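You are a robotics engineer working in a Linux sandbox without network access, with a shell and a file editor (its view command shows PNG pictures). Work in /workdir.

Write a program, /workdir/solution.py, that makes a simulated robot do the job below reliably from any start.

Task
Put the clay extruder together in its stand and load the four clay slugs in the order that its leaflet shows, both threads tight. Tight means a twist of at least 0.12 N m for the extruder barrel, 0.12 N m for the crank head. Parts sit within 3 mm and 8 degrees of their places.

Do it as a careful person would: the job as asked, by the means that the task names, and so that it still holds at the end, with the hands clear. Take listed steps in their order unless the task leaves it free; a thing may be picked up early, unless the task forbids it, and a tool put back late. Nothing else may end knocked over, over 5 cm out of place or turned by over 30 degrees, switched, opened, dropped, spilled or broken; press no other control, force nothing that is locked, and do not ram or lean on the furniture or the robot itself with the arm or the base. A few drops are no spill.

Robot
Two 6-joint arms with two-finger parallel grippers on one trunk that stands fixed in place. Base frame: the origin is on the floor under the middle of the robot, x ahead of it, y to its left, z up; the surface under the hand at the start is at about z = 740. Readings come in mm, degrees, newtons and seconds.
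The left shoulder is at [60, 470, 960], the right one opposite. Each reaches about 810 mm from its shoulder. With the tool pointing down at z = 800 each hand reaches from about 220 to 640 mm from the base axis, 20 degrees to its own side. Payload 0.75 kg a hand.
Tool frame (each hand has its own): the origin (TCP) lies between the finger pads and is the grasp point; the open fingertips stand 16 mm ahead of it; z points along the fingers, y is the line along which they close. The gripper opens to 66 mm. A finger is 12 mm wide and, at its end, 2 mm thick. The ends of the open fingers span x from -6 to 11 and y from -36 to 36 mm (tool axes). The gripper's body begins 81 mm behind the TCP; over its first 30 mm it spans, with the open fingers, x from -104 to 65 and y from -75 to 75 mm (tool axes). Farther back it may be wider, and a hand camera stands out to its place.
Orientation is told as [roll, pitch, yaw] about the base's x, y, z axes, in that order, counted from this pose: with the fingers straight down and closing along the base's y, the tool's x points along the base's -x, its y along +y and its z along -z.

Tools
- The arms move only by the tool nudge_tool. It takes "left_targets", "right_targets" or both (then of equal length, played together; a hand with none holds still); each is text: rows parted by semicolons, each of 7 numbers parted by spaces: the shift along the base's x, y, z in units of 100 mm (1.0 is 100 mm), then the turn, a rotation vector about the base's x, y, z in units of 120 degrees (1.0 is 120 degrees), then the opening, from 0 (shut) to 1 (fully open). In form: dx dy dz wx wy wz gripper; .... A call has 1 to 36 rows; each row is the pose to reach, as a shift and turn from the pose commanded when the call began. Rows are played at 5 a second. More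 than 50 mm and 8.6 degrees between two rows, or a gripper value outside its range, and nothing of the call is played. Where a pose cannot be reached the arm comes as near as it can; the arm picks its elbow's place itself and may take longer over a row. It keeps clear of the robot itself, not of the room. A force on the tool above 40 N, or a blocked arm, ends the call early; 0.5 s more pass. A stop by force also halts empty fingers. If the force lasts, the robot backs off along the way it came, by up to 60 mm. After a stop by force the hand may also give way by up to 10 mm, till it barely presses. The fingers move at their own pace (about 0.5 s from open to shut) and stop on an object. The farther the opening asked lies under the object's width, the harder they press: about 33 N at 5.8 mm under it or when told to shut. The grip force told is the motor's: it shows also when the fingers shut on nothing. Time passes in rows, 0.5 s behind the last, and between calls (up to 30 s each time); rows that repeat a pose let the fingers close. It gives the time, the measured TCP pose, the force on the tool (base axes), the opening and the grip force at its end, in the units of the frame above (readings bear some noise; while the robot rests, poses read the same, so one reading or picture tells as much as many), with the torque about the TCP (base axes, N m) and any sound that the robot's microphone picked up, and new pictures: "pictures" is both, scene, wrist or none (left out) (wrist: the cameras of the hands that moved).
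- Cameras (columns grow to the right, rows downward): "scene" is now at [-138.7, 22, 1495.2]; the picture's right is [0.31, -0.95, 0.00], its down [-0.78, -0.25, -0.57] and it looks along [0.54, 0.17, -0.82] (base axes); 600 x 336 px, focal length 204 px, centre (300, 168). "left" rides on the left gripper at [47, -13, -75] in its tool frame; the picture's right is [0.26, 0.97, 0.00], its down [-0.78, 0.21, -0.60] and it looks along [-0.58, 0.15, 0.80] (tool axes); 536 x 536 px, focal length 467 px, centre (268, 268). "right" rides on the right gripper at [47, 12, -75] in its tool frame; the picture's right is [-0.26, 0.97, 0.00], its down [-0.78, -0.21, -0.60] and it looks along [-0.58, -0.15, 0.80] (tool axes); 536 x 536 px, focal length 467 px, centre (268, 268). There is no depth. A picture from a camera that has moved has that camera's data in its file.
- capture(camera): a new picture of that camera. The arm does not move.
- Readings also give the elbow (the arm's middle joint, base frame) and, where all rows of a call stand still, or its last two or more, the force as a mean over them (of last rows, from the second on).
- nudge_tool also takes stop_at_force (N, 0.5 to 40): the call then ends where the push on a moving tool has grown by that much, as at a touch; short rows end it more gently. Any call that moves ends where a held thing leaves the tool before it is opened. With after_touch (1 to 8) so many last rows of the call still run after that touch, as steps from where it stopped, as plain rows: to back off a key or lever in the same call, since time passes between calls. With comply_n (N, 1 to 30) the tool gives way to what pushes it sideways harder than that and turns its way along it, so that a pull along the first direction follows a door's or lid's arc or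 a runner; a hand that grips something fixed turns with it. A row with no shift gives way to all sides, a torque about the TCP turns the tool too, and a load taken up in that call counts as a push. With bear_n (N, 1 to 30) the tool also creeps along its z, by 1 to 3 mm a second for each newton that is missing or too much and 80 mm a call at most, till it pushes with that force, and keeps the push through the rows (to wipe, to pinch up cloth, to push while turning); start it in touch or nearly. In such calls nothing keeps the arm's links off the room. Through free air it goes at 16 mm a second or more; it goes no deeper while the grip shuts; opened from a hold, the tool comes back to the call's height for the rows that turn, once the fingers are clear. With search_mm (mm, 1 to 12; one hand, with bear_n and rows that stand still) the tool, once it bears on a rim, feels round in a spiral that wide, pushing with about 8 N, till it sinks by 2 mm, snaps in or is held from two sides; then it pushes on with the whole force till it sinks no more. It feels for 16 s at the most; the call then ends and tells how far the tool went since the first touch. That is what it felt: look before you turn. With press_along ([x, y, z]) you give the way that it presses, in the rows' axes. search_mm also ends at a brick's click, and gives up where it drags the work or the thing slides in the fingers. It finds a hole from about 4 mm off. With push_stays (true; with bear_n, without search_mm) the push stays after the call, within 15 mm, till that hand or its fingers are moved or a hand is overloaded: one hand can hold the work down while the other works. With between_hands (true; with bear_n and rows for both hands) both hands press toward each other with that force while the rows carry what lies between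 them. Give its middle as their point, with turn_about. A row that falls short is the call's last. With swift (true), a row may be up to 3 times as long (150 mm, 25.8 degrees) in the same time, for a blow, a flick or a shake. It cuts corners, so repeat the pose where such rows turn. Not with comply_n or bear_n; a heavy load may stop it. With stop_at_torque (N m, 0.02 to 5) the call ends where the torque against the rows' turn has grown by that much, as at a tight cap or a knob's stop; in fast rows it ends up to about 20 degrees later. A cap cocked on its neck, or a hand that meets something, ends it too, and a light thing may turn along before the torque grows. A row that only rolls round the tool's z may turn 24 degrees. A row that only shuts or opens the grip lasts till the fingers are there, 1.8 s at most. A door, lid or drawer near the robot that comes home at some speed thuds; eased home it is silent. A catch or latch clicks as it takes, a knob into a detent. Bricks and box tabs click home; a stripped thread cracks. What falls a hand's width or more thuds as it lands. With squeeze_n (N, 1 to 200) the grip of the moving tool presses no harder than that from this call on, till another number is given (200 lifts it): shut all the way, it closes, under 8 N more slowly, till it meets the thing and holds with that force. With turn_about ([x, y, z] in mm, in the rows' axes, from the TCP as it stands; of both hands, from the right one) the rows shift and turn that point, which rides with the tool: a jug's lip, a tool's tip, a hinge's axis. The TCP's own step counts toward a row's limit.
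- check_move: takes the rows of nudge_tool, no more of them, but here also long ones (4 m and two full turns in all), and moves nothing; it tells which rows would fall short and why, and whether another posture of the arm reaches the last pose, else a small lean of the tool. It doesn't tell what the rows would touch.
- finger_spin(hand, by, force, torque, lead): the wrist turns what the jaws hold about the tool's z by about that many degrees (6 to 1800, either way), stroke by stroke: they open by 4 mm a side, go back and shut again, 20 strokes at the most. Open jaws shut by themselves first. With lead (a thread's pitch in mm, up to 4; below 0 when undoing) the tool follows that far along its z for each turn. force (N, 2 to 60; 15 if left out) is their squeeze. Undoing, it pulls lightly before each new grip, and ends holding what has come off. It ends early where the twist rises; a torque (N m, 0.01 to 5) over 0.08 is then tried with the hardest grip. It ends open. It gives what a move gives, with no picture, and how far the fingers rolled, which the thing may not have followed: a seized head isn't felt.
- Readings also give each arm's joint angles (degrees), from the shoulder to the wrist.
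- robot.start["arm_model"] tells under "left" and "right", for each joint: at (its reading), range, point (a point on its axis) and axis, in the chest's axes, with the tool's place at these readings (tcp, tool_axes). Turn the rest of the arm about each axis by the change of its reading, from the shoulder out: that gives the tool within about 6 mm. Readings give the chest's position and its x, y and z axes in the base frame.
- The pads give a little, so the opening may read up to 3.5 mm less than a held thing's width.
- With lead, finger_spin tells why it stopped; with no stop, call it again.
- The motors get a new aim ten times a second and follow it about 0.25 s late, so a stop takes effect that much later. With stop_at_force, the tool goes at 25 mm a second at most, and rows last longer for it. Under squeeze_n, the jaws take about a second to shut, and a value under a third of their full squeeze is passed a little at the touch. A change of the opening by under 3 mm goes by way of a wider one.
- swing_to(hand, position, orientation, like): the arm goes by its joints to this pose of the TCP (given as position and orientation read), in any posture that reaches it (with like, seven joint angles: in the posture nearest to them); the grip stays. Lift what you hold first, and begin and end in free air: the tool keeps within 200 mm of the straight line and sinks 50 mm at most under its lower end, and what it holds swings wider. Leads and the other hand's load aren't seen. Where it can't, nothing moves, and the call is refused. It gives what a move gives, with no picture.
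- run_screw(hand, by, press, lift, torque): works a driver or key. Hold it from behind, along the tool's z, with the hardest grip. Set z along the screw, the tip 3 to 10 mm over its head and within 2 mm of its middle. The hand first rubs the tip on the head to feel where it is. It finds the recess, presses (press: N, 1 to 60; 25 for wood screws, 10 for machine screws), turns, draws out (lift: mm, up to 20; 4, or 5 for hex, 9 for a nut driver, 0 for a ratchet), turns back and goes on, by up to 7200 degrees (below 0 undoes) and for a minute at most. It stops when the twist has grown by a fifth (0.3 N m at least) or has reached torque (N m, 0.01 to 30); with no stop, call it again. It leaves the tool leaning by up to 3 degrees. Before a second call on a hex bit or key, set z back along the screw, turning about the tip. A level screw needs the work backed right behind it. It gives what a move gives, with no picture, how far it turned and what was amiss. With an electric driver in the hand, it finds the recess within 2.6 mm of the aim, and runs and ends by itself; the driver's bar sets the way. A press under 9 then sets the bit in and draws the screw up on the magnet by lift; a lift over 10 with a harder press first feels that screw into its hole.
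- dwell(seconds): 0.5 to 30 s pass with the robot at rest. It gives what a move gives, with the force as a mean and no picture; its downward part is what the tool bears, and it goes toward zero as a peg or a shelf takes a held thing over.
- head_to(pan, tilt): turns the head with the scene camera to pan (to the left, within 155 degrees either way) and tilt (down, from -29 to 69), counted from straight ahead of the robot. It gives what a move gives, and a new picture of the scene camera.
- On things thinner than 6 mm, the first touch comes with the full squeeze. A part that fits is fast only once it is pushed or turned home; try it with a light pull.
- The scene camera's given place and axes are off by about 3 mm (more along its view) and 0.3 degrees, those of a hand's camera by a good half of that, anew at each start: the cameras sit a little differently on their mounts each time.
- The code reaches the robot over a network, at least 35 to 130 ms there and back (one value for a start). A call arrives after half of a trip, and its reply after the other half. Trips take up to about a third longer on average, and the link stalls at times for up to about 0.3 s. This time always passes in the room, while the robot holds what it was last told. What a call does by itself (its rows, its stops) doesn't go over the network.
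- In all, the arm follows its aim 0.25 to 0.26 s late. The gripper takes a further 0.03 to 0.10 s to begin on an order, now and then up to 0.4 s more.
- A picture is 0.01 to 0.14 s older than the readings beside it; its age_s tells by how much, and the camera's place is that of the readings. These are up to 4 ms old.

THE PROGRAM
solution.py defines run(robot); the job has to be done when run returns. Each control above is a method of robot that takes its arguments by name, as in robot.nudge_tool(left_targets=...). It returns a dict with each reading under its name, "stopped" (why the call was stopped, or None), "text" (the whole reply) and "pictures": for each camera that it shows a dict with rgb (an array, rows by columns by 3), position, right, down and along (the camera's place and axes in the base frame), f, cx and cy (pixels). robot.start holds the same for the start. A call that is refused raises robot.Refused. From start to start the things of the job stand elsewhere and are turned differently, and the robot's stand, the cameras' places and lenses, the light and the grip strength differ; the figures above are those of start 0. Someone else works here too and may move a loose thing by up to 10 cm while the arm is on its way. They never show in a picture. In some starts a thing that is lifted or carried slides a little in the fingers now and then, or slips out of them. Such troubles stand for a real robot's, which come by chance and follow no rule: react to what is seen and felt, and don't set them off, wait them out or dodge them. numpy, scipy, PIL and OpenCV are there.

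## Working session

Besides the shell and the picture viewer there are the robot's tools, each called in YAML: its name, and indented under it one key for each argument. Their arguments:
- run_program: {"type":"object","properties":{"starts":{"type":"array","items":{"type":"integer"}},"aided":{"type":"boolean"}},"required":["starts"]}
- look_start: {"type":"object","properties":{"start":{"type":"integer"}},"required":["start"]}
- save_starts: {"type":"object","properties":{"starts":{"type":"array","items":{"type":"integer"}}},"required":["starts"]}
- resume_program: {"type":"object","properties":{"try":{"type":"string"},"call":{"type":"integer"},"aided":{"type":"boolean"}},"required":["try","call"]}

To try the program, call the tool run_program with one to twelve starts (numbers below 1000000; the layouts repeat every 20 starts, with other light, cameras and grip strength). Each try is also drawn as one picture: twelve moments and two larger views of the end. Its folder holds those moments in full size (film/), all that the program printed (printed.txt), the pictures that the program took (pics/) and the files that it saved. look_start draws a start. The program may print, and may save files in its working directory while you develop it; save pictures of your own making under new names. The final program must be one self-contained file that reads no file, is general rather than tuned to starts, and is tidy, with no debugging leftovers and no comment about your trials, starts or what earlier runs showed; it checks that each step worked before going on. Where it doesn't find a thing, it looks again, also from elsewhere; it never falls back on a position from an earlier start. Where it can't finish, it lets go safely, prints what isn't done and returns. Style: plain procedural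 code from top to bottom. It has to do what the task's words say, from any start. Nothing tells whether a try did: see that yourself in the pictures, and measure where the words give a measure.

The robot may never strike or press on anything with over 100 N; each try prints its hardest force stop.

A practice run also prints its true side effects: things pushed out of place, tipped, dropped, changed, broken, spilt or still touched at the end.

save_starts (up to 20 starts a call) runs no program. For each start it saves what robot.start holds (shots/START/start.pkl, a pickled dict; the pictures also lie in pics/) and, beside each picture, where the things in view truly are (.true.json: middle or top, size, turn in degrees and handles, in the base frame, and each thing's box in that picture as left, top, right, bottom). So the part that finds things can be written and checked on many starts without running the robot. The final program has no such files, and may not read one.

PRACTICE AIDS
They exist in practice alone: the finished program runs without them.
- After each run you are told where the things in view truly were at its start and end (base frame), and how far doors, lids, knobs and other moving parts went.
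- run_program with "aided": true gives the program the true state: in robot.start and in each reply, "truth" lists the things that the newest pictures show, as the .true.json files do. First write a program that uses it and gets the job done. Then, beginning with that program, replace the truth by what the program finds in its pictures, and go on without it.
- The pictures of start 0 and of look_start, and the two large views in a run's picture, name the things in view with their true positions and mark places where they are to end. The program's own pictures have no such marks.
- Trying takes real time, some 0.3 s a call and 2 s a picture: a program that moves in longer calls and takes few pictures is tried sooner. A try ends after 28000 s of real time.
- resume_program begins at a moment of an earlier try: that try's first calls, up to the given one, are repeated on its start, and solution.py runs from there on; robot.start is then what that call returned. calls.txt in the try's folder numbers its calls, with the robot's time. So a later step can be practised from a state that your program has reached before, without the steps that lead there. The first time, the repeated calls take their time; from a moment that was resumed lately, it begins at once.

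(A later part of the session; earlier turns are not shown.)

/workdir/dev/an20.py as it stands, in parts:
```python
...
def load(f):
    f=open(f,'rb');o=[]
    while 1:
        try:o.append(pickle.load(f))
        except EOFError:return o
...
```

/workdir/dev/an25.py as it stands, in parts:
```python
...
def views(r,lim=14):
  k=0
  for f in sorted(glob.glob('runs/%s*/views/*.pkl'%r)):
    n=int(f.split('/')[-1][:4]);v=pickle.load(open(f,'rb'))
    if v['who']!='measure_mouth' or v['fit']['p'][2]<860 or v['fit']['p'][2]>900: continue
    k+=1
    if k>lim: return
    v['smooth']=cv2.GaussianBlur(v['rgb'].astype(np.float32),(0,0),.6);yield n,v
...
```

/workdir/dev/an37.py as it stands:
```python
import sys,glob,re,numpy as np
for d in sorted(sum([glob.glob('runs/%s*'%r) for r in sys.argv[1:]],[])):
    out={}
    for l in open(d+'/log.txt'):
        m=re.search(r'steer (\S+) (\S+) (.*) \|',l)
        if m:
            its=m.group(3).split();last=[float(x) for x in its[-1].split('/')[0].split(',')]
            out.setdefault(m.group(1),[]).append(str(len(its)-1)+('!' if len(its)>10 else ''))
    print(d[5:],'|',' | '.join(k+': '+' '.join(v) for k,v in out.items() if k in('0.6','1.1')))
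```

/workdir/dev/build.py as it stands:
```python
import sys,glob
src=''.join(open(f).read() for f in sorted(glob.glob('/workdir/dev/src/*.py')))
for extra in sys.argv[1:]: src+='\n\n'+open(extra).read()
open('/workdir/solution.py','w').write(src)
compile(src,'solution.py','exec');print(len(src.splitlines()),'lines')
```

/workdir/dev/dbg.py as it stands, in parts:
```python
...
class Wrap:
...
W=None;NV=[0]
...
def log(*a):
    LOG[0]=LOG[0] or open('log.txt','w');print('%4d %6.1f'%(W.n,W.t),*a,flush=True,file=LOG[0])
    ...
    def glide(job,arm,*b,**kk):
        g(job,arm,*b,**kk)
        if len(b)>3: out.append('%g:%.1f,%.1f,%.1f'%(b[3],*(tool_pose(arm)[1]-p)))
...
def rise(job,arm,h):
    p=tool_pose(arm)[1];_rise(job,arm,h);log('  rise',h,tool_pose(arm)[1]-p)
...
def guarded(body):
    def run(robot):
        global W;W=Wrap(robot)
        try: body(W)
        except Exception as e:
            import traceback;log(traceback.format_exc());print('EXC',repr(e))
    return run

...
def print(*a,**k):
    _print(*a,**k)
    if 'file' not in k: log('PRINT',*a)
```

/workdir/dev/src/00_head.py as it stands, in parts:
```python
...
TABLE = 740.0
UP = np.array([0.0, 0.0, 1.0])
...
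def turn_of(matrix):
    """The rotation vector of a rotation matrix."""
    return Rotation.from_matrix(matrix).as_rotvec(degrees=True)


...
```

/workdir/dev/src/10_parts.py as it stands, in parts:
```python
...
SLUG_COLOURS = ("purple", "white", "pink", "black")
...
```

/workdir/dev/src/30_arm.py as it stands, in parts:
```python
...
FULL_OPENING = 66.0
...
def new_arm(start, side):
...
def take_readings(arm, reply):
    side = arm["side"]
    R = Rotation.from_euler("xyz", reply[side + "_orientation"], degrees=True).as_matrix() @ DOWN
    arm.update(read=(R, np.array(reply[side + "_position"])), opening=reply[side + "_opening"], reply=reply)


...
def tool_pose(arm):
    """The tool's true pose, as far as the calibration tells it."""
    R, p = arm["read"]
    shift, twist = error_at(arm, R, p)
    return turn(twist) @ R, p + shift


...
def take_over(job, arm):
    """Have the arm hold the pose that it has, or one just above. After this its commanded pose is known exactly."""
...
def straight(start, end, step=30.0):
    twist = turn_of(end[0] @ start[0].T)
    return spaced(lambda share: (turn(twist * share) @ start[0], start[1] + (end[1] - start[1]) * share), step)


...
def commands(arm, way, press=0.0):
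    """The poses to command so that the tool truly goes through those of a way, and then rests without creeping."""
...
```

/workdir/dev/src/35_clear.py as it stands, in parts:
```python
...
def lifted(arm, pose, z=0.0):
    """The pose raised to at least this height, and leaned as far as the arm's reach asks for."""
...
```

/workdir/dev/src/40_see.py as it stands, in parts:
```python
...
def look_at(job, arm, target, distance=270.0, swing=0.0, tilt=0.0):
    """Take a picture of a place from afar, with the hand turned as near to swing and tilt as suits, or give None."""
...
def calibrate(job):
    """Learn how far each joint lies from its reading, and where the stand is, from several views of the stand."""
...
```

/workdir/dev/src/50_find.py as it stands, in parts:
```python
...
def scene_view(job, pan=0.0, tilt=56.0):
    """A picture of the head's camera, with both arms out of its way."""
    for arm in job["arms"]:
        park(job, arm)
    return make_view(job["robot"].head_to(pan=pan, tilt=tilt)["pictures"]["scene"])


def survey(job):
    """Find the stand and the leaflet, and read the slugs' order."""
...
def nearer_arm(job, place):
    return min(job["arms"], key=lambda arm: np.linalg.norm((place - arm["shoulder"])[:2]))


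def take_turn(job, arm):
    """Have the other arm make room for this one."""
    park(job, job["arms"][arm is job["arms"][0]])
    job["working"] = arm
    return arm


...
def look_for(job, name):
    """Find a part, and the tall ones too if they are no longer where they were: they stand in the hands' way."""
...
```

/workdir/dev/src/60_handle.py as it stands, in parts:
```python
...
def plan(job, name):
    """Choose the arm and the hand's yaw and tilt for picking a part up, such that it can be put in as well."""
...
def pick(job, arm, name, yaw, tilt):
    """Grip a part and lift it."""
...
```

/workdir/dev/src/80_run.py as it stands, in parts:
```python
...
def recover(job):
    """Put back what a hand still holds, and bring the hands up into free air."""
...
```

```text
truly, at the end (base frame, mm): extruder nozzle middle [375.0, -65.0, 791.0], turned -33.0 degrees; brass piston middle [375.0, -65.0, 858.0], turned -82.0 degrees; extruder barrel middle [375.0, -65.0, 833.0], turned 171.0 degrees; crank head middle [375.0, -65.0, 905.0], turned -148.0 degrees; purple teardrop stone middle [348.0, -434.0, 745.0], turned -115.0 degrees; small daisy stone middle [280.0, -432.0, 745.0], turned -70.0 degrees; pink mailer right back ear middle [371.0, 434.0, 741.0], turned to 0.0 degrees (shut 90.0, open 0.0); pink mailer right outer wall middle [293.0, 425.0, 741.0], turned to -0.0 degrees (shut 90.0, open 0.0); oval teal stone middle [315.0, -385.0, 745.0], turned -90.0 degrees; square pink stone middle [415.0, -432.0, 745.0], turned -80.0 degrees; pink mailer back wall middle [373.0, 535.0, 741.0], turned to -0.0 degrees (shut 90.0, open 0.0); pink mailer middle [293.0, 535.0, 741.0], turned -90.0 degrees; round yellow stone middle [380.0, -385.0, 745.0], turned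 -105.0 degrees; pink mailer right wall top middle [293.0, 394.0, 741.0], turned to -0.0 degrees (shut 90.0, open 0.0); brass necklace middle [344.0, -590.0, 753.0], turned -90.0 degrees; label middle [343.0, 273.0, 802.0], turned -90.0 degrees
truly, parts that move: pink mailer right back ear turns from 90 (shut) to 0 (open) degrees: 0 at the start, 0 to 0 on the way, 0 at the end; pink mailer right outer wall turns from 90 (shut) to 0 (open) degrees: -0 at the start, -0 to -0 on the way, -0 at the end; pink mailer back wall turns from 90 (shut) to 0 (open) degrees: -0 at the start, -0 to -0 on the way, -0 at the end; pink mailer right wall top turns from 90 (shut) to 0 (open) degrees: -0 at the start, -0 to -0 on the way, -0 at the end; pink mailer right inner wall turns from 90 (shut) to 0 (open) degrees: -0 at the start, -0 to -0 on the way, -0 at the end; pink mailer right lid wing turns from 90 (shut) to 0 (open) degrees: 0 at the start, 0 to 0 on the way, 0 at the end; pink mailer right front ear turns from 90 (shut) to 0 (open) degrees: -0 at the start, -0 to -0 on the way, -0 at the end; pink mailer lid turns from 90 (shut) to 0 (open) degrees: -0 at the start, -0 to -0 on the way, -0 at the end
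The extruder is put together and loaded, and both threads are tight.

start 166: the program ran to its end; ended at 925 s after 284 calls; force stops 0; side effects: none; picture: runs/028_start166/film.png
truly, at the start (base frame, mm): extruder nozzle middle [442.0, -216.0, 749.0], turned 96.0 degrees; die disc middle [490.0, -130.0, 757.0], turned -59.0 degrees; purple clay slug middle [368.0, 71.0, 747.0], turned -134.0 degrees; white clay slug middle [333.0, 12.0, 747.0], turned 99.0 degrees; pink clay slug middle [554.0, -85.0, 747.0], turned 173.0 degrees; black clay slug middle [383.0, -14.0, 747.0], turned -7.0 degrees; brass piston middle [423.0, -124.0, 748.0], turned -178.0 degrees; extruder barrel middle [515.0, 191.0, 783.0], turned 13.0 degrees; crank head middle [440.0, 178.0, 779.0], turned 131.0 degrees; extruder stand middle [475.0, 35.0, 765.0], turned -90.0 degrees; label middle [443.0, 373.0, 802.0], turned -90.0 degrees; die rest middle [490.0, -130.0, 747.0], turned -59.0 degrees; label stand middle [445.0, 373.0, 771.0], turned -90.0 degrees; oval teal stone middle [415.0, -285.0, 745.0], turned -90.0 degrees; small daisy stone middle [380.0, -332.0, 745.0], turned -70.0 degrees; round yellow stone middle [480.0, -285.0, 745.0], turned -105.0 degrees
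truly, at the end (base frame, mm): extruder nozzle middle [249.0, -226.0, 756.0], turned 13.0 degrees; white clay slug middle [333.0, 12.0, 747.0], turned 99.0 degrees; extruder barrel middle [515.0, 191.0, 783.0], turned 13.0 degrees; crank head middle [440.0, 178.0, 779.0], turned 131.0 degrees; label middle [443.0, 373.0, 802.0], turned -90.0 degrees; pink mailer right inner wall middle [393.0, 463.0, 741.0], turned to -0.0 degrees (shut 90.0, open 0.0); pink mailer right front ear middle [315.0, 534.0, 741.0], turned to -0.0 degrees (shut 90.0, open 0.0); brass necklace middle [444.0, -490.0, 753.0], turned -90.0 degrees; pink mailer right outer wall middle [393.0, 525.0, 741.0], turned to -0.0 degrees (shut 90.0, open 0.0); setting pad middle [445.0, -490.0, 745.0], turned -90.0 degrees; label stand middle [445.0, 373.0, 771.0], turned -90.0 degrees; small daisy stone middle [380.0, -332.0, 745.0], turned -70.0 degrees; pink mailer right back ear middle [471.0, 534.0, 741.0], turned to 0.0 degrees (shut 90.0, open 0.0); pink mailer front wall middle [314.0, 635.0, 741.0], turned to 0.0 degrees (shut 90.0, open 0.0); purple teardrop stone middle [448.0, -334.0, 745.0], turned -115.0 degrees; pink mailer middle [393.0, 635.0, 741.0], turned -90.0 degrees
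truly, parts that move: pink mailer right front ear turns from 90 (shut) to 0 (open) degrees: -0 at the start, -0 to -0 on the way, -0 at the end; pink mailer right inner wall turns from 90 (shut) to 0 (open) degrees: -0 at the start, -0 to -0 on the way, -0 at the end; pink mailer right outer wall turns from 90 (shut) to 0 (open) degrees: -0 at the start, -0 to -0 on the way, -0 at the end; pink mailer right back ear turns from 90 (shut) to 0 (open) degrees: 0 at the start, 0 to 0 on the way, 0 at the end; pink mailer front wall turns from 90 (shut) to 0 (open) degrees: 0 at the start, 0 to 0 on the way, 0 at the end; pink mailer right wall top turns from 90 (shut) to 0 (open) degrees: -0 at the start, -0 to -0 on the way, -0 at the end; pink mailer right lid wing turns from 90 (shut) to 0 (open) degrees: 0 at the start, 0 to 0 on the way, 0 at the end; pink mailer back wall turns from 90 (shut) to 0 (open) degrees: -0 at the start, -0 to -0 on the way, -0 at the end
nozzle: the right arm was stopped: stopped in row 9 (right hand): the held thing left the tool; the commanded pose is now the measured one
nozzle: the nozzle was not found
nozzle: the nozzle was not found
nozzle: the nozzle was not found
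nozzle: the nozzle was not found
nozzle: the nozzle was not found
Stopped, because the nozzle could not be put in its place. Not done: nozzle, die, barrel, purple, white, pink, black, piston, crank.

start 160: the program ran to its end; ended at 1373 s after 646 calls; force stops 0; side effects: none; picture: runs/028_start160/film.png
truly, at the start (base frame, mm): extruder nozzle middle [539.0, 13.0, 749.0], turned 169.0 degrees; die disc middle [497.0, -235.0, 757.0], turned -88.0 degrees; purple clay slug middle [379.0, -153.0, 747.0], turned -7.0 degrees; white clay slug middle [370.0, 121.0, 747.0], turned -46.0 degrees; pink clay slug middle [255.0, -65.0, 747.0], turned 174.0 degrees; black clay slug middle [413.0, 156.0, 747.0], turned -100.0 degrees; brass piston middle [269.0, 81.0, 748.0], turned -111.0 degrees; extruder barrel middle [552.0, -161.0, 783.0], turned -97.0 degrees; crank head middle [485.0, 136.0, 779.0], turned 54.0 degrees; label middle [393.0, 323.0, 802.0], turned -90.0 degrees; extruder stand middle [425.0, -15.0, 765.0], turned -90.0 degrees; label stand middle [395.0, 323.0, 771.0], turned -90.0 degrees; oval teal stone middle [365.0, -335.0, 745.0], turned -90.0 degrees; die rest middle [497.0, -235.0, 747.0], turned -88.0 degrees; small daisy stone middle [330.0, -382.0, 745.0], turned -70.0 degrees
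truly, at the end (base frame, mm): extruder nozzle middle [425.0, -15.0, 791.0], turned 148.0 degrees; brass piston middle [424.0, -16.0, 858.0], turned -136.0 degrees; extruder barrel middle [425.0, -15.0, 833.0], turned -41.0 degrees; crank head middle [425.0, -15.0, 904.0], turned 36.0 degrees; label middle [393.0, 323.0, 802.0], turned -90.0 degrees; pink mailer right outer wall middle [343.0, 475.0, 741.0], turned to -0.0 degrees (shut 90.0, open 0.0); pink mailer right wall top middle [343.0, 444.0, 741.0], turned to -0.0 degrees (shut 90.0, open 0.0); brass necklace middle [394.0, -540.0, 753.0], turned -90.0 degrees; pink mailer right inner wall middle [343.0, 413.0, 741.0], turned to -0.0 degrees (shut 90.0, open 0.0); pink mailer right front ear middle [265.0, 484.0, 741.0], turned to -0.0 degrees (shut 90.0, open 0.0); small daisy stone middle [330.0, -382.0, 745.0], turned -70.0 degrees; setting pad middle [395.0, -540.0, 745.0], turned -90.0 degrees; pink mailer right back ear middle [421.0, 484.0, 741.0], turned to 0.0 degrees (shut 90.0, open 0.0); purple teardrop stone middle [398.0, -384.0, 745.0], turned -115.0 degrees; label stand middle [395.0, 323.0, 771.0], turned -90.0 degrees; pink mailer middle [343.0, 585.0, 741.0], turned -90.0 degrees
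truly, parts that move: pink mailer right outer wall turns from 90 (shut) to 0 (open) degrees: -0 at the start, -0 to -0 on the way, -0 at the end; pink mailer right wall top turns from 90 (shut) to 0 (open) degrees: -0 at the start, -0 to -0 on the way, -0 at the end; pink mailer right inner wall turns from 90 (shut) to 0 (open) degrees: -0 at the start, -0 to -0 on the way, -0 at the end; pink mailer right front ear turns from 90 (shut) to 0 (open) degrees: -0 at the start, -0 to -0 on the way, -0 at the end; pink mailer right back ear turns from 90 (shut) to 0 (open) degrees: 0 at the start, 0 to 0 on the way, 0 at the end; pink mailer front wall turns from 90 (shut) to 0 (open) degrees: 0 at the start, 0 to 0 on the way, 0 at the end; pink mailer back wall turns from 90 (shut) to 0 (open) degrees: -0 at the start, -0 to -0 on the way, -0 at the end; pink mailer right lid wing turns from 90 (shut) to 0 (open) degrees: 0 at the start, 0 to 0 on the way, 0 at the end
The extruder is put together and loaded, and both threads are tight.

start 161: the program ran to its end; ended at 1280 s after 630 calls; force stops 0; side effects: none; picture: runs/028_start161/film.png
truly, at the start (base frame, mm): extruder nozzle middle [527.0, -44.0, 749.0], turned 36.0 degrees; die disc middle [482.0, -169.0, 757.0], turned -98.0 degrees; purple clay slug middle [343.0, -152.0, 747.0], turned -107.0 degrees; white clay slug middle [411.0, 116.0, 747.0], turned 113.0 degrees; pink clay slug middle [538.0, 204.0, 747.0], turned -50.0 degrees; black clay slug middle [310.0, -76.0, 747.0], turned 72.0 degrees; extruder barrel middle [255.0, 104.0, 783.0], turned 131.0 degrees; crank head middle [513.0, 129.0, 779.0], turned 106.0 degrees; label middle [393.0, 323.0, 802.0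], turned -90.0 degrees; label stand middle [395.0, 323.0, 771.0], turned -90.0 degrees; extruder stand middle [425.0, -15.0, 765.0], turned -90.0 degrees; die rest middle [482.0, -169.0, 747.0], turned -98.0 degrees; pink mailer right inner wall middle [343.0, 413.0, 741.0], turned to -0.0 degrees (shut 90.0, open 0.0); round yellow stone middle [430.0, -335.0, 745.0], turned -105.0 degrees; pink mailer right outer wall middle [343.0, 475.0, 741.0], turned to -0.0 degrees (shut 90.0, open 0.0); pink mailer right back ear middle [421.0, 484.0, 741.0], turned to 0.0 degrees (shut 90.0, open 0.0)
truly, at the end (base frame, mm): extruder nozzle middle [425.0, -15.0, 791.0], turned 28.0 degrees; extruder barrel middle [425.0, -15.0, 833.0], turned -146.0 degrees; crank head middle [425.0, -15.0, 904.0], turned 33.0 degrees; label middle [393.0, 323.0, 802.0], turned -90.0 degrees; pink mailer right outer wall middle [343.0, 475.0, 741.0], turned to -0.0 degrees (shut 90.0, open 0.0); pink mailer right wall top middle [343.0, 444.0, 741.0], turned to -0.0 degrees (shut 90.0, open 0.0); brass necklace middle [394.0, -540.0, 753.0], turned -90.0 degrees; pink mailer right inner wall middle [343.0, 413.0, 741.0], turned to -0.0 degrees (shut 90.0, open 0.0); pink mailer right front ear middle [265.0, 484.0, 741.0], turned to -0.0 degrees (shut 90.0, open 0.0); small daisy stone middle [330.0, -382.0, 745.0], turned -70.0 degrees; pink mailer right back ear middle [421.0, 484.0, 741.0], turned to 0.0 degrees (shut 90.0, open 0.0); setting pad middle [395.0, -540.0, 745.0], turned -90.0 degrees; purple teardrop stone middle [398.0, -384.0, 745.0], turned -115.0 degrees; pink mailer middle [343.0, 585.0, 741.0], turned -90.0 degrees; label stand middle [395.0, 323.0, 771.0], turned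 -90.0 degrees; pink mailer front wall middle [264.0, 585.0, 741.0], turned to 0.0 degrees (shut 90.0, open 0.0)
truly, parts that move: pink mailer right inner wall turns from 90 (shut) to 0 (open) degrees: -0 at the start, -0 to -0 on the way, -0 at the end; pink mailer right outer wall turns from 90 (shut) to 0 (open) degrees: -0 at the start, -0 to -0 on the way, -0 at the end; pink mailer right back ear turns from 90 (shut) to 0 (open) degrees: 0 at the start, 0 to 0 on the way, 0 at the end; pink mailer right front ear turns from 90 (shut) to 0 (open) degrees: -0 at the start, -0 to -0 on the way, -0 at the end; pink mailer front wall turns from 90 (shut) to 0 (open) degrees: 0 at the start, 0 to 0 on the way, 0 at the end; pink mailer right wall top turns from 90 (shut) to 0 (open) degrees: -0 at the start, -0 to -0 on the way, -0 at the end; pink mailer back wall turns from 90 (shut) to 0 (open) degrees: -0 at the start, -0 to -0 on the way, -0 at the end; pink mailer right lid wing turns from 90 (shut) to 0 (open) degrees: 0 at the start, 0 to 0 on the way, 0 at the end
The extruder is put together and loaded, and both threads are tight.

start 162: the program ran to its end; ended at 1323 s after 665 calls; force stops 0; side effects: none; picture: runs/028_start162/film.png
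truly, at the start (base frame, mm): extruder nozzle middle [534.0, 231.0, 749.0], turned -48.0 degrees; die disc middle [573.0, -113.0, 757.0], turned -110.0 degrees; purple clay slug middle [424.0, 252.0, 747.0], turned -28.0 degrees; white clay slug middle [453.0, 204.0, 747.0], turned -113.0 degrees; pink clay slug middle [302.0, 240.0, 747.0], turned -122.0 degrees; black clay slug middle [385.0, 292.0, 747.0], turned 3.0 degrees; brass piston middle [413.0, -71.0, 748.0], turned 168.0 degrees; extruder barrel middle [351.0, -195.0, 783.0], turned 142.0 degrees; crank head middle [350.0, 110.0, 779.0], turned -121.0 degrees; label middle [443.0, 423.0, 802.0], turned -90.0 degrees; label stand middle [445.0, 423.0, 771.0], turned -90.0 degrees; extruder stand middle [475.0, 85.0, 765.0], turned -90.0 degrees; pink mailer right inner wall middle [393.0, 513.0, 741.0], turned to -0.0 degrees (shut 90.0, open 0.0); pink mailer right wall top middle [393.0, 544.0, 741.0], turned to -0.0 degrees (shut 90.0, open 0.0); pink mailer right outer wall middle [393.0, 575.0, 741.0], turned to -0.0 degrees (shut 90.0, open 0.0); oval teal stone middle [415.0, -235.0, 745.0], turned -90.0 degrees
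truly, at the end (base frame, mm): extruder nozzle middle [475.0, 85.0, 791.0], turned -32.0 degrees; extruder barrel middle [475.0, 85.0, 833.0], turned 39.0 degrees; crank head middle [475.0, 85.0, 904.0], turned -133.0 degrees; label middle [443.0, 423.0, 802.0], turned -90.0 degrees; label stand middle [445.0, 423.0, 771.0], turned -90.0 degrees; pink mailer right inner wall middle [393.0, 513.0, 741.0], turned to -0.0 degrees (shut 90.0, open 0.0); brass necklace middle [444.0, -440.0, 753.0], turned -90.0 degrees; pink mailer right wall top middle [393.0, 544.0, 741.0], turned to -0.0 degrees (shut 90.0, open 0.0); setting pad middle [445.0, -440.0, 745.0], turned -90.0 degrees; pink mailer right front ear middle [315.0, 584.0, 741.0], turned to -0.0 degrees (shut 90.0, open 0.0); pink mailer right outer wall middle [393.0, 575.0, 741.0], turned to -0.0 degrees (shut 90.0, open 0.0); pink mailer right back ear middle [471.0, 584.0, 741.0], turned to 0.0 degrees (shut 90.0, open 0.0); small daisy stone middle [380.0, -282.0, 745.0], turned -70.0 degrees; purple teardrop stone middle [448.0, -284.0, 745.0], turned -115.0 degrees; pink mailer front wall middle [314.0, 685.0, 741.0], turned to 0.0 degrees (shut 90.0, open 0.0); pink mailer middle [393.0, 685.0, 741.0], turned -90.0 degrees
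truly, parts that move: pink mailer right inner wall turns from 90 (shut) to 0 (open) degrees: -0 at the start, -0 to -0 on the way, -0 at the end; pink mailer right wall top turns from 90 (shut) to 0 (open) degrees: -0 at the start, -0 to -0 on the way, -0 at the end; pink mailer right outer wall turns from 90 (shut) to 0 (open) degrees: -0 at the start, -0 to -0 on the way, -0 at the end; pink mailer right front ear turns from 90 (shut) to 0 (open) degrees: -0 at the start, -0 to -0 on the way, -0 at the end; pink mailer right back ear turns from 90 (shut) to 0 (open) degrees: 0 at the start, 0 to 0 on the way, 0 at the end; pink mailer front wall turns from 90 (shut) to 0 (open) degrees: 0 at the start, 0 to 0 on the way, 0 at the end
The extruder is put together and loaded, and both threads are tight.

start 167: the program ran to its end; ended at 1186 s after 579 calls; force stops 0; side effects: none; picture: runs/028_start167/film.png
truly, at the start (base frame, mm): extruder nozzle middle [298.0, 185.0, 749.0], turned -57.0 degrees; die disc middle [392.0, -37.0, 757.0], turned -73.0 degrees; purple clay slug middle [444.0, 245.0, 747.0], turned 59.0 degrees; white clay slug middle [278.0, 128.0, 747.0], turned 168.0 degrees; pink clay slug middle [453.0, 19.0, 747.0], turned 71.0 degrees; black clay slug middle [559.0, 335.0, 747.0], turned 52.0 degrees; brass piston middle [248.0, 49.0, 748.0], turned 59.0 degrees; extruder barrel middle [489.0, -67.0, 783.0], turned -6.0 degrees; crank head middle [516.0, 269.0, 779.0], turned -70.0 degrees; label middle [393.0, 473.0, 802.0], turned -90.0 degrees; label stand middle [395.0, 473.0, 771.0], turned -90.0 degrees; die rest middle [392.0, -37.0, 747.0], turned -73.0 degrees; pink mailer right inner wall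 middle [343.0, 563.0, 741.0], turned to -0.0 degrees (shut 90.0, open 0.0); oval teal stone middle [365.0, -185.0, 745.0], turned -90.0 degrees; extruder stand middle [425.0, 135.0, 765.0], turned -90.0 degrees; pink mailer right outer wall middle [343.0, 625.0, 741.0], turned to -0.0 degrees (shut 90.0, open 0.0)
truly, at the end (base frame, mm): extruder nozzle middle [425.0, 135.0, 791.0], turned -33.0 degrees; extruder barrel middle [425.0, 135.0, 833.0], turned 46.0 degrees; crank head middle [425.0, 135.0, 904.0], turned -135.0 degrees; label middle [393.0, 473.0, 802.0], turned -90.0 degrees; label stand middle [395.0, 473.0, 771.0], turned -90.0 degrees; brass necklace middle [394.0, -390.0, 753.0], turned -90.0 degrees; setting pad middle [395.0, -390.0, 745.0], turned -90.0 degrees; pink mailer right inner wall middle [343.0, 563.0, 741.0], turned to -0.0 degrees (shut 90.0, open 0.0); pink mailer right wall top middle [343.0, 594.0, 741.0], turned to -0.0 degrees (shut 90.0, open 0.0); pink mailer right outer wall middle [343.0, 625.0, 741.0], turned to -0.0 degrees (shut 90.0, open 0.0); pink mailer right front ear middle [265.0, 634.0, 741.0], turned to -0.0 degrees (shut 90.0, open 0.0); pink mailer right back ear middle [421.0, 634.0, 741.0], turned to 0.0 degrees (shut 90.0, open 0.0); small daisy stone middle [330.0, -232.0, 745.0], turned -70.0 degrees; purple teardrop stone middle [398.0, -234.0, 745.0], turned -115.0 degrees; pink mailer right lid wing middle [503.0, 641.0, 741.0], turned to 0.0 degrees (shut 90.0, open 0.0); pink mailer middle [343.0, 735.0, 741.0], turned -90.0 degrees
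truly, parts that move: pink mailer right inner wall turns from 90 (shut) to 0 (open) degrees: -0 at the start, -0 to -0 on the way, -0 at the end; pink mailer right outer wall turns from 90 (shut) to 0 (open) degrees: -0 at the start, -0 to -0 on the way, -0 at the end; pink mailer right front ear turns from 90 (shut) to 0 (open) degrees: -0 at the start, -0 to -0 on the way, -0 at the end; pink mailer right back ear turns from 90 (shut) to 0 (open) degrees: 0 at the start, 0 to 0 on the way, 0 at the end; pink mailer right wall top turns from 90 (shut) to 0 (open) degrees: -0 at the start, -0 to -0 on the way, -0 at the end; pink mailer right lid wing turns from 90 (shut) to 0 (open) degrees: 0 at the start, 0 to 0 on the way, 0 at the end
The extruder is put together and loaded, and both threads are tight.
```

```bash
cd /workdir; sed -n '/CHECKPOINT nozzle/,$p' runs/028_start166/log.txt | cut -c1-260 | head -50; python3 dev/an37.py 028; grep -h "measure_seat " runs/028*/log.txt | grep -v fit | awk '{print $5,$(NF-1),$NF}' | sort | tr '\n' ';'
```

```text
  27   87.5 CHECKPOINT nozzle
  28   88.6 locate   crank
  28   88.6 look_at  left [430.  176.  779.5] 270 0.00
  29   93.0   travel left 4s miss [ 0.4 -1.8  0.4]
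  30   93.9   fit fit_part share 0.95 n 156 p [438.1 180.5 738.6] r [  0.5   0.3 131.2] sd [0.6 0.3 1.  0.2 0.3 0.3] from [438. 182. 740.]
  30   93.9 locate   barrel
  30   93.9 look_at  left [540.  202.  782.5] 270 0.00
  31   98.7   travel left 5s miss [ 1.5 -3.4  1.3]
  32   99.5   fit fit_part share 0.86 n 157 p [513.1 193.  738.2] r [-0.1  0.3 -0. ] sd [0.4 0.3 1.  0.2 0.3 0. ] from [524. 188. 740.]
  32   99.5   fit fit_part share 0.85 n 157 p [513.  193.  738.2] r [-0.1  0.3 -0. ] sd [0.4 0.3 1.  0.2 0.3 0. ] from [498. 202. 740.]
  32   99.5   fit fit_part share 0.42 n 67 p [460.8 333.9 739.9] r [ 0.1 -0.   0. ] sd [0.9 1.  2.3 0.4 0.4 0. ] from [468. 328. 740.]
  32   99.5 locate   nozzle
  33  104.5   travel left 5s miss [2.2 0.8 1.2]
  33  104.5 look_at  right [ 440. -214.  749.] 270 0.00
  34  108.5   travel right 4s miss [-2.1 -0.9 -0.1]
  35  109.3   fit fit_part share 0.92 n 123 p [ 440.4 -215.2  741.1] r [ 0.1 -0.1  5.7] sd [0.7 0.3 1.2 0.5 0.5 1.5] from [ 442. -216.  740.]
  35  109.3   plan  nozzle -> {score=6.35 arm=right yaw=-24.28 tilt=24}
  35  109.3 pick  right nozzle -24.28 24
  36  114.4   travel right 5s miss [0.  0.1 1. ]
  37  115.3   fit fit_part share 0.95 n 256 p [ 441.2 -215.5  741.4] r [-0.1 -0.3  5.7] sd [0.2 0.1 0.2 0.3 0.2 0.5] from [ 440.4 -215.2  741.1]
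  38  117.5   steer 2.5 4 6.6,-3.0,-13.5/0.1 1.0,0.7,1.7/0.3 | lead [-0.  -0.1 -0.   0.  -0.  -0.1]
  39  119.1   steer 1.1 1.3 3.9,-0.6,-5.7/0.3 0.3,-0.9,0.6/0.3 | lead [-0.  -0.1 -0.1  0.   0.1 -0.1]
  40  120.4   fingers 0 -> 31.3 19.6
  42  123.3   fit measure_load share 0.96 n 244 p [ 2.   0.  15.8] r [ -40.6 -151.7    8.2] sd [0.1 0.1 0.2 0.3 0.2 0.4] from [ 2.8  0.  15.7]
  42  123.3 put_in  right nozzle
  43  126.5 STOP nudge_tool stopped in row 9 (right hand): the held thing left the tool; the commanded pose is now the measured one
  43  126.5 TEXT nudge_tool stopped in row 9 (right hand): the held thing left the tool; the commanded pose is now the measured one
  44  127.4 line_up TROUBLE the right arm was stopped: stopped in row 9 (right hand): the held thing left the tool; the commanded pose is now the measured one
  44  127.4 put_in TROUBLE the right arm was stopped: stopped in row 9 (right hand): the held thing left the tool; the commanded pose is now the measured one
  44  127.4 PRINT nozzle: the right arm was stopped: stopped in row 9 (right hand): the held thing left the tool; the commanded pose is now the measured one
  44  127.4 recover 
  46  131.3   fingers 66.0 -> 66.1 0.1
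  47  134.4   rise 70 [-0.1 -0.1 71.8]
  48  139.0   travel right 5s miss [ 0.9 -0.1 -2.5]
  49  140.1 locate   nozzle
  49  140.1 look_at  right [ 252. -228.  749.] 270 0.00
  50  144.7   travel right 5s miss [1.2 2.1 2. ]
  51  145.6   fit fit_part share 0.49 n 124 p [ 250.9 -226.7  740. ] r [ 0.1  0.  13.3] sd [0.6 0.4 1.5 0.5 0.5 2. ] from [ 248. -226.  740.]
  52  149.9   travel right 4s miss [ 0.5 -0.1 -1.6]
  52  149.9 look_at  left [205.   36.1 749. ] 270 -70.00
  53  157.2   travel left 7s miss [1.8 1.4 2.6]
  54  158.1   fit fit_part share 0.30 n 154 p [226.5 101.  739.5] r [ 0. -0. -1.] sd [0.5 0.2 1.6 0.5 0.5 1.7] from [230.  98. 740.]
  54  158.1   fit fit_part share 0.19 n 46 p [ 113.8 -262.2  741.6] r [-0.   0.  44.6] sd [2.2 3.9 2.2 0.5 0.5 7.1] from [ 120. -244.  740.]
  54  158.1 look_at  left [205.  186.1 749. ] 270 -70.00
  55  162.4   travel left 4s miss [ 2.6 -1.2  2.3]
  57  170.2   travel left 7s miss [1.  2.3 1.7]
  57  170.2 look_at  right [ 205.  -113.9  749. ] 270 70.00
  58  177.5   travel right 7s miss [-0.6 -1.   0.6]
  59  178.3   fit fit_part share 0.26 n 88 p [ 157.7 -173.   740.1] r [0. 0. 5.] sd [1.3 0.6 2.3 0.5 0.5 3. ] from [ 146. -164.  740.]
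  60  185.7   travel right 7s miss [ 0.9  0.8 -0.6]
028_start158 | 1.1: 2 2 3 4 2 1 3 2 3 3 2 8 5 1 2 3 2 1 2 1 6 1 1 1 7 1 8 2 1 2 1 | 0.6: 9 3 2 5 6 1 6 10! 5
028_start160 | 1.1: 1 1 1 3 1 2 4 1 2 2 3 4 3 2 3 3 2 1 2 2 1 1 | 0.6: 1 3 3 7 3 4 1 1 8
028_start161 | 1.1: 2 1 2 1 3 3 1 1 6 1 2 1 6 1 3 1 3 1 1 | 0.6: 6 8 2 5 3 2 2 5 8 5
028_start162 | 1.1: 2 1 3 1 3 6 1 1 2 1 1 1 3 6 3 2 1 3 2 2 | 0.6: 7 10! 11! 10! 8 2 6 13! 5
028_start165 | 1.1: 7 1 1 1 2 2 4 7 4 1 4 2 1 1 7 2 3 2 2 | 0.6: 1 2 1 13! 3 3 1 8 6
028_start166 | 1.1: 1
028_start167 | 1.1: 1 4 3 1 1 1 1 1 2 1 2 1 1 2 1 1 1 1 1 1 | 0.6: 1 1 2 1 1 1 4 4 3
028_start168 | 1.1: 1 1 5 1 1 1 3 1 1 3 1 2 2 1 1 2 1 2 1 1 | 0.6: 2 5 1 2 3 1 6 2 6 4
028_start171 | 1.1: 6 2 2 2 2 2 2 4 1 1 2 2 1 1 1 1 1 1 2 | 0.6: 1 4 3 3 2 2 1 1 4
028_start173 | 1.1: 1 2 3 1 1 1 3 2 2 1 1 2 2 1 1 3 1 1 1 1 | 0.6: 4 3 2 5 1 2 3 2 6
028_start174 | 1.1: 1 1 1 1 1 1 1 1 2 1 1 5 1 2 2 1 2 2 1 1 | 0.6: 4 6 2 6 9 2 1 5 2
028_start179 | 1.1: 1 2 1 1 1 1 3 1 1 1 1 2 1 2 3 1 1 2 2 1 | 0.6: 2 6 9 6 4 2 7 5 2
barrel -0.14 0.16);barrel 0.02 0.21);barrel 0.03 0.14);barrel 0.30 0.24);barrel 0.35 0.19);barrel 0.53 0.14);barrel 0.64 0.12);barrel 0.74 0.18);barrel 0.74 0.32);barrel 0.82 0.29);barrel 1.06 0.43);crank -0.07 0.40);crank 0.01 0.28);crank 0.20 0.04);crank 0.22 0.16);crank 0.26 0.15);crank 0.51 0.27);crank 0.54 0.27);crank 0.68 0.40);crank 0.74 0.40);crank 0.81 0.49);crank 0.98 0.02);nozzle 0.10 0.48);nozzle 0.29 0.46);nozzle 0.33 0.46);nozzle 0.36 0.46);nozzle 0.41 0.51);nozzle 0.41 0.65);nozzle 0.51 0.82);nozzle 0.60 0.16);nozzle 0.62 0.83);nozzle 0.86 0.49);nozzle 1.01 0.34);
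```

View /workdir/runs/028_start166/film.png

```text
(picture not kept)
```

```bash
cd /workdir; cat dev/pics.py; cat dev/zoom2.py; grep -n "fit fit_part" runs/028_start166/log.txt | awk '$9+0>0' | grep -E "p \[ *2[45][0-9]\.[0-9] -2[23]" | head; ls runs/028_start166/views | head -30
```

```text
# pics.py cols size RUN:call,call : raw pictures of calls
import sys,glob,cv2,pickle,numpy as np
cols=int(sys.argv[1]);S=int(sys.argv[2]);T=[]
for a in sys.argv[3:]:
  r,ns=a.split(':')
  for n in ns.split(','):
    fs=sorted(glob.glob('runs/%s*/views/%04d_*.pkl'%(r,int(n))))
    if not fs: print('no',n);continue
    v=pickle.load(open(fs[0],'rb'));im=v['rgb'][::-1,::-1,::-1];im=(255*(im/255.)**.75).astype(np.uint8)
    for c in cv2.findContours(np.ascontiguousarray(v['covered'][::-1,::-1]).astype(np.uint8),cv2.RETR_LIST,cv2.CHAIN_APPROX_SIMPLE)[0]: cv2.polylines(im,[c],True,(0,0,255),1)
    o=cv2.resize(im,(S,S),interpolation=cv2.INTER_AREA if S<536 else cv2.INTER_CUBIC);cv2.putText(o,r[4:]+' '+n,(3,14),0,.45,(0,255,255));T.append(o)
while len(T)%cols:T.append(T[0]*0)
cv2.imwrite('view/tmp.png',np.vstack([np.hstack(T[k:k+cols]) for k in range(0,len(T),cols)]))
# zoom2 cols z half size run:call ... : crops round the stand's axis from saved fit views
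import sys,glob,pickle,cv2,numpy as np
for f in sorted(glob.glob('dev/src/*.py'))[:3]: exec(open(f).read())
cols=int(sys.argv[1]);half=float(sys.argv[2]);S=int(sys.argv[3]);T=[]
for a in sys.argv[4:]:
  r,ns=a.split(':')
  for n in ns.split(','):
    f=sorted(glob.glob('runs/%s*/views/%04d_*.pkl'%(r,int(n))))[-1];v=pickle.load(open(f,'rb'))
    P=v['fit']['p'];c=project(v,P);h=half*v['f']/np.linalg.norm(P-v['p']);s=-S/(2*h)
    im=(255*(v['rgb'][...,::-1]/255.)**.6).astype(np.uint8)
    o=cv2.warpAffine(im,np.array([[s,0,S/2-c[0]*s],[0,s,S/2-c[1]*s]]),(S,S),flags=cv2.INTER_CUBIC);cv2.putText(o,r[4:]+' '+n,(3,14),0,.45,(0,255,255));T.append(o)
while len(T)%cols:T.append(T[0]*0)
cv2.imwrite('view/tmp.png',np.vstack([np.hstack(T[k:k+cols]) for k in range(0,len(T),cols)]))
72:  51  145.6   fit fit_part share 0.49 n 124 p [ 250.9 -226.7  740. ] r [ 0.1  0.  13.3] sd [0.6 0.4 1.5 0.5 0.5 2. ] from [ 248. -226.  740.]
90:  65  205.8   fit fit_part share 0.53 n 115 p [ 248.5 -223.2  741.5] r [ 0.1 -0.  40.1] sd [0.3 1.  1.6 0.5 0.5 2. ] from [ 244. -228.  740.]
126:  97  300.8   fit fit_part share 0.52 n 124 p [ 250.2 -227.9  740.4] r [0.  0.  2.1] sd [0.6 0.4 1.5 0.5 0.5 1.9] from [ 248. -226.  740.]
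147: 113  366.2   fit fit_part share 0.51 n 124 p [ 250.9 -227.1  740. ] r [ 0.   0.  12.9] sd [0.6 0.4 1.5 0.5 0.5 2. ] from [ 248. -226.  740.]
183: 145  459.1   fit fit_part share 0.52 n 124 p [ 249.4 -222.5  740. ] r [ 0.   0.  12.8] sd [0.6 0.4 1.6 0.5 0.5 1.9] from [ 248. -226.  740.]
201: 159  519.6   fit fit_part share 0.56 n 114 p [ 248.1 -221.1  738.9] r [ 0.   0.  28.9] sd [0.3 1.  1.6 0.5 0.5 2. ] from [ 244. -228.  740.]
204: 161  525.1   fit fit_part share 0.52 n 127 p [ 240.3 -231.   739.4] r [ 0.   0.  25.2] sd [0.5 0.4 1.6 0.5 0.5 2. ] from [ 248. -226.  740.]
240: 193  618.3   fit fit_part share 0.50 n 127 p [ 242.7 -229.7  740.3] r [-0.   0.  27.7] sd [0.5 0.4 1.6 0.5 0.5 2.1] from [ 248. -226.  740.]
258: 207  678.2   fit fit_part share 0.55 n 115 p [ 248.5 -222.6  740.4] r [-0.  -0.  27.6] sd [0.3 1.  1.6 0.5 0.5 2. ] from [ 244. -228.  740.]
261: 209  684.0   fit fit_part share 0.53 n 127 p [ 240.9 -231.8  739.9] r [-0.  -0.1 40.1] sd [0.5 0.3 1.6 0.5 0.5 2. ] from [ 248. -226.  740.]
0007_001.pkl
0009_002.pkl
0011_003.pkl
0013_004.pkl
0015_005.pkl
0018_006.pkl
0020_007.pkl
0022_008.pkl
0024_009.pkl
0026_010.pkl
0030_011.pkl
0032_012.pkl
0032_013.pkl
0032_014.pkl
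0035_015.pkl
0037_016.pkl
0042_017.pkl
0051_018.pkl
0054_019.pkl
0054_020.pkl
0059_021.pkl
0065_022.pkl
0097_023.pkl
0100_024.pkl
0100_025.pkl
0105_026.pkl
0111_027.pkl
0113_028.pkl
0145_029.pkl
0148_030.pkl
```

```bash
cd /workdir; python3 dev/zoom2.py 4 35 330 028_start166:35,37,51,65; ls runs/028_start166 runs/028_start166/pics | head -20
```

```text
runs/028_start166:
calls.pkl
calls.txt
ck
film
film.png
log.txt
ov
pics
printed.txt
solution.py
views

runs/028_start166/pics:
000_left.json
000_left.png
000_right.json
000_right.png
000_scene.json
000_scene.png
```

View /workdir/view/tmp.png

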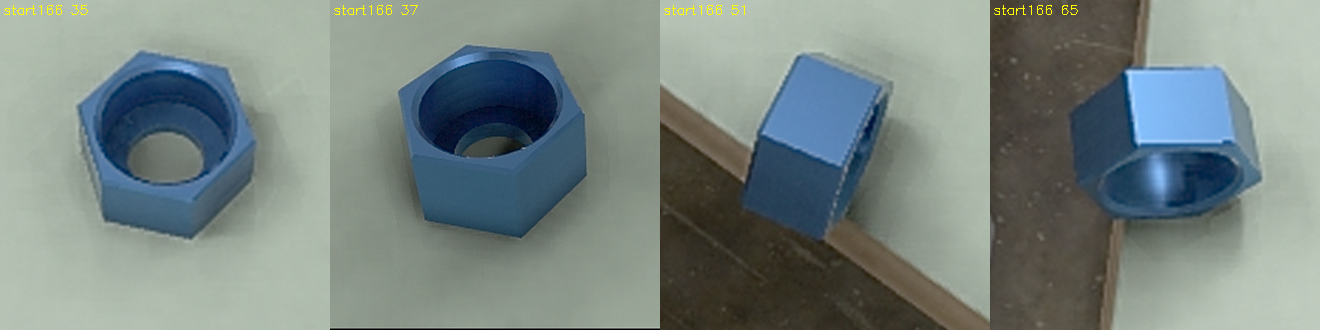

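```bash
cd /workdir; grep -A3 " pick " runs/028_start167/log.txt | grep -E "fit_part| pick" | cut -c1-110; n=$(grep -A3 " pick " runs/028_start167/log.txt | grep fit_part | awk '{print $1}' | tr '\n' ',' | sed 's/,$//'); python3 dev/zoom2.py 5 45 260 028_start167:$n
```

```text
  36  111.2 pick  left nozzle -56.92 0
  38  115.4   fit fit_part share 0.96 n 289 p [301.4 188.1 741.4] r [-0.   0.  33.3] sd [0.1 0.1 0.2 0.3 0.3 0
  61  169.6 pick  left die -56.42 16
  63  176.8   fit fit_part share 0.94 n 89 p [396.4 -34.  757.1] r [-0.2  0.1 -0. ] sd [0.2 0.3 0.4 0.4 0.4 0.
  85  223.1 pick  right barrel 3.25 40
  87  231.2   fit fit_part share 0.85 n 249 p [493.7 -69.5 745.1] r [-0.6 -0.4 -0. ] sd [0.3 0.1 0.1 0.1 0.2 0
 251  508.6 pick  left purple 29.89 0
 253  516.1   fit fit_part share 0.98 n 120 p [446.4 247.6 741.8] r [-0.2  0.   0. ] sd [0.2 0.2 0.4 0.4 0.4 0
 275  566.2 pick  left white -57.02 0
 277  572.1   fit fit_part share 0.92 n 122 p [281.  131.6 741.7] r [-0.2 -0.2 -0. ] sd [0.2 0.1 0.4 0.4 0.4 0
 301  625.7 pick  left pink -68.54 12
 303  631.2   fit fit_part share 0.99 n 119 p [457.7  21.  741.8] r [-0.4 -0.2  0. ] sd [0.2 0.2 0.4 0.4 0.4 0
 324  677.2 pick  left black -94.89 0
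 326  683.9   fit fit_part share 0.98 n 122 p [560.8 336.4 741.9] r [0.3 0.1 0. ] sd [0.1 0.2 0.4 0.4 0.4 0. ]
 351  738.4 pick  left piston -5.41 0
 353  746.1   fit fit_part share 0.96 n 118 p [252.8  52.5 741.5] r [-0.  -0.1  0. ] sd [0.2 0.1 0.4 0.4 0.4 0
 393  835.7 pick  left crank 20.44 0
 395  842.0   fit fit_part share 0.91 n 245 p [518.6 271.2 741.2] r [ -0.    0.5 110.4] sd [0.2 0.1 0.3 0.1 0.
```

View /workdir/view/tmp.png

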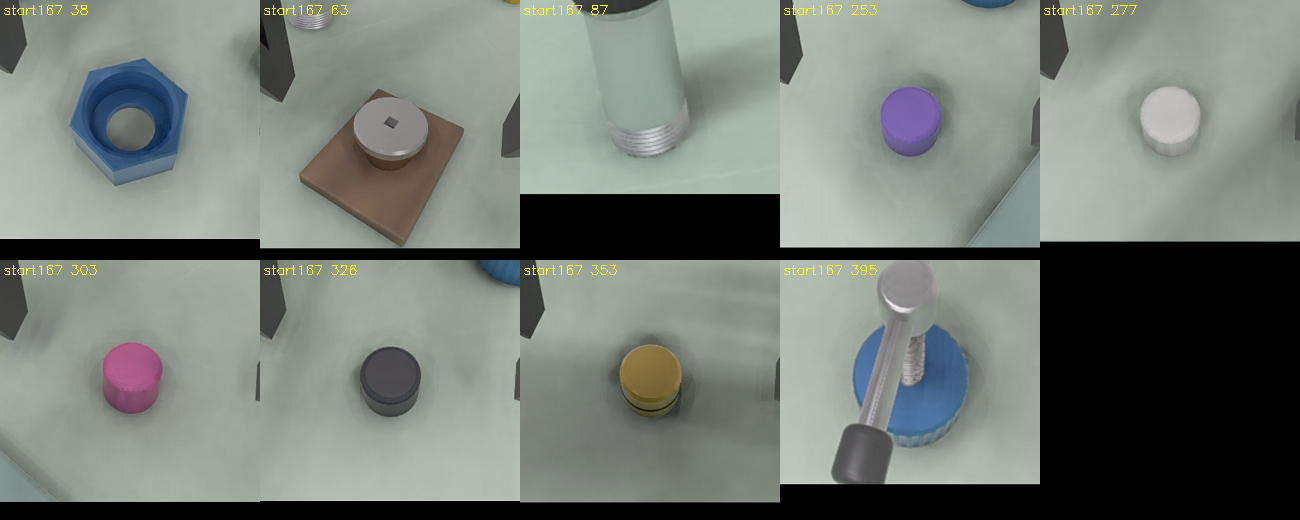

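```bash
cd /workdir; cp -r dev/src dev/src_v2; python3 -c "
import json;print(json.dumps(json.load(open('shots/0/scene.true.json' if __import__('os').path.exists('shots/0/scene.true.json') else sorted(__import__('glob').glob('shots/0/**/*.true.json',recursive=True))[0])))[:900])"; cat dev/t_scene.py | head -20; grep -n "swing_to\|^ *4[2-4] " runs/028_start166/calls.txt | cut -c1-700 | head -8
```

```text
{"time_s": 0.0, "things": [{"name": "extruder nozzle", "centre": [539.0, 13.0, 749.0], "size": [37.0, 32.0, 18.0], "yaw": 169.0, "tilt": 0, "foot_top_z": [740.0, 758.0]}, {"name": "die disc", "centre": [497.0, -235.0, 757.0], "size": [25.0, 25.0, 4.0], "yaw": -88.0, "tilt": 0, "foot_top_z": [755.0, 759.0]}, {"name": "purple clay slug", "centre": [379.0, -153.0, 747.0], "size": [19.0, 19.0, 15.0], "yaw": -7.0, "tilt": 0, "foot_top_z": [740.0, 755.0]}, {"name": "white clay slug", "centre": [370.0, 121.0, 747.0], "size": [19.0, 19.0, 15.0], "yaw": -46.0, "tilt": 0, "foot_top_z": [740.0, 755.0], "box": [185, 39, 211, 70]}, {"name": "black clay slug", "centre": [413.0, 156.0, 747.0], "size": [19.0, 19.0, 15.0], "yaw": -100.0, "tilt": 0, "foot_top_z": [740.0, 755.0], "box": [219, 107, 242, 135]}, {"name": "extruder barrel", "centre": [552.0, -161.0, 783.0], "size": [28.0, 28.0, 85.0], "yaw": -
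import sys,pickle,json,glob,time;sys.path.insert(0,'/workdir')
from solution import *
np.set_printoptions(precision=2,suppress=True,linewidth=200)
def truth(s):
    th={}
    for c in ['scene','left','right']:
        for t in json.load(open(f'shots/{s}/pics/000_{c}.true.json'))['things']: th[t['name']]=t
    return th
N={'nozzle':'extruder nozzle','die':'die rest','barrel':'extruder barrel','piston':'brass piston','crank':'crank head',**{c:c+' clay slug' for c in SLUG_COLOURS}}
if __name__=='__main__':
  P=[(s,pickle.load(open(f'runs/007_start{s}/log.pkl','rb'))[1][1]['pictures']['scene']) for s in(2,3,7,12,16,18)]
  P+=[(0,pickle.load(open('runs/006_start0/log.pkl','rb'))[1][93]['r']['pictures']['scene']),(11,pickle.load(open('runs/005_start11/log.pkl','rb'))[1][70]['r']['pictures']['scene'])]
  if len(sys.argv)>1: P=[(s,pickle.load(open(f'shots/{s}/start.pkl','rb'))['pictures']['scene']) for s in range(20)]
  for s,pic in P:
    t=time.time();v=make_view(pic);th=truth(s);st=find_stand(v)
    if st is None: print(s,'no stand');continue
    lf=find_leaflet(v,st[1])
    print(s,'stand',(st[1]-th['extruder stand']['centre'])[:2],round(heading(st[0][:,0]),1),'leaflet',lf and ((lf[1]-st[1]).round(),round(heading(lf[0][:,0]),1),read_order(v,lf)),'%.1fs'%(time.time()-t))
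    if lf is None or len(sys.argv)>1: continue
    job=dict(area=work_area(st,lf));cover(v,STAND,*st,0) if 0 else 0;out=''
1:1 0.8 s swing_to
2:2 1.7 s swing_to
42:42 123.3 s nudge_tool
43:43 126.5 s nudge_tool
44:44 127.4 s swing_to
```

```bash
cd /workdir; cat > dev/x_drop.py <<'EOF'
RNG=np.random.default_rng(5)
def drop(job,arm):
    """dev only: open the fingers while carrying"""
    R,p=tool_pose(arm);d=(job['stand'][1]-p)*[1,1,0];n=np.linalg.norm(d)
    h=RNG.uniform(15,90);go=RNG.uniform(0.1,0.6)*n
    glide(job,arm,*lifted(arm,(R,p),p[2]+h))
    R,p=tool_pose(arm);poses=commands(arm,straight((R,p),lifted(arm,(R,p+d/n*go)),20))
    k=int(RNG.integers(0,max(len(poses)-5,1)));Ra,pa=arm['aim']
    rows=[[*(q-pa)/100,*turn_of(S@Ra.T)/120,0.0 if i<k else 1.0] for i,(S,q) in enumerate(poses)][:36]
    r=job['robot'].nudge_tool(**{arm['side']+'_targets':'; '.join(' '.join('%.6f'%v for v in row) for row in rows)})
    take_readings(arm,r);arm['load']=None;arm['asked']=FULL_OPENING;take_over(job,arm);log('DROP h %.0f go %.0f'%(h,go),tool_pose(arm)[1])
NAMES={'nozzle':'extruder nozzle','die':'die disc','barrel':'extruder barrel','piston':'brass piston','crank':'crank head',**{c:c+' clay slug' for c in SLUG_COLOURS}}
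def truth_of(name):
    t=W.last.get('truth') or []
    t=t['things'] if isinstance(t,dict) else t
    return next((x for x in t if x['name']==NAMES[name]),None)
def body(robot):
    global RNG;RNG=np.random.default_rng(int(abs(robot.start['left_position'][0])*10))
    job = dict(robot=robot, arms=[new_arm(robot.start, side) for side in ("left", "right")], working=None,
               stand=None, clutter=[], places={}, put_in=[], seats={})
    for arm in job["arms"]: take_over(job, arm)
    survey(job);calibrate(job);data=[]
    for name in('nozzle','die','piston',*SLUG_COLOURS,'barrel','crank'):
        try:
            look_for(job,name);c=plan(job,name);arm=take_turn(job,c['arm']);pick(job,arm,name,c['yaw'],c['tilt']);p0=tool_pose(arm)[1];drop(job,arm)
            job['put_in'].append(name);rise(job,arm,30);t=None;views=[]
            sv=scene_view(job);t=truth_of(name)
            guess=np.array(t['centre']) if t else p0*[1,1,0]+UP*TABLE
            for sw in(0,50,-50):
                arm=take_turn(job,nearer_arm(job,guess));v=look_at(job,arm,guess*[1,1,0]+UP*(TABLE+10),270-abs(sw),sw) if guess[2]>700 else None
                if v:
                    t=truth_of(name) or t;guess=np.array(t['centre']) if t else guess;views.append({k:x for k,x in v.items() if k!='smooth'})
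            print(name,p0[:2],t and (t['centre'],t['tilt']))
            data.append(dict(name=name,truth=t,views=views,scene={k:x for k,x in sv.items() if k!='smooth'},job={k:v for k,v in pickle.loads(pickle.dumps({k:v for k,v in job.items() if k!='robot'})).items()}))
            pickle.dump(data,open('drops.pkl','wb'))
        except Trouble as e: print(name,'TROUBLE',e);recover(job)
run=guarded(body)
EOF
python3 dev/build.py dev/dbg.py dev/x_drop.py
```

```text
1635 lines
```

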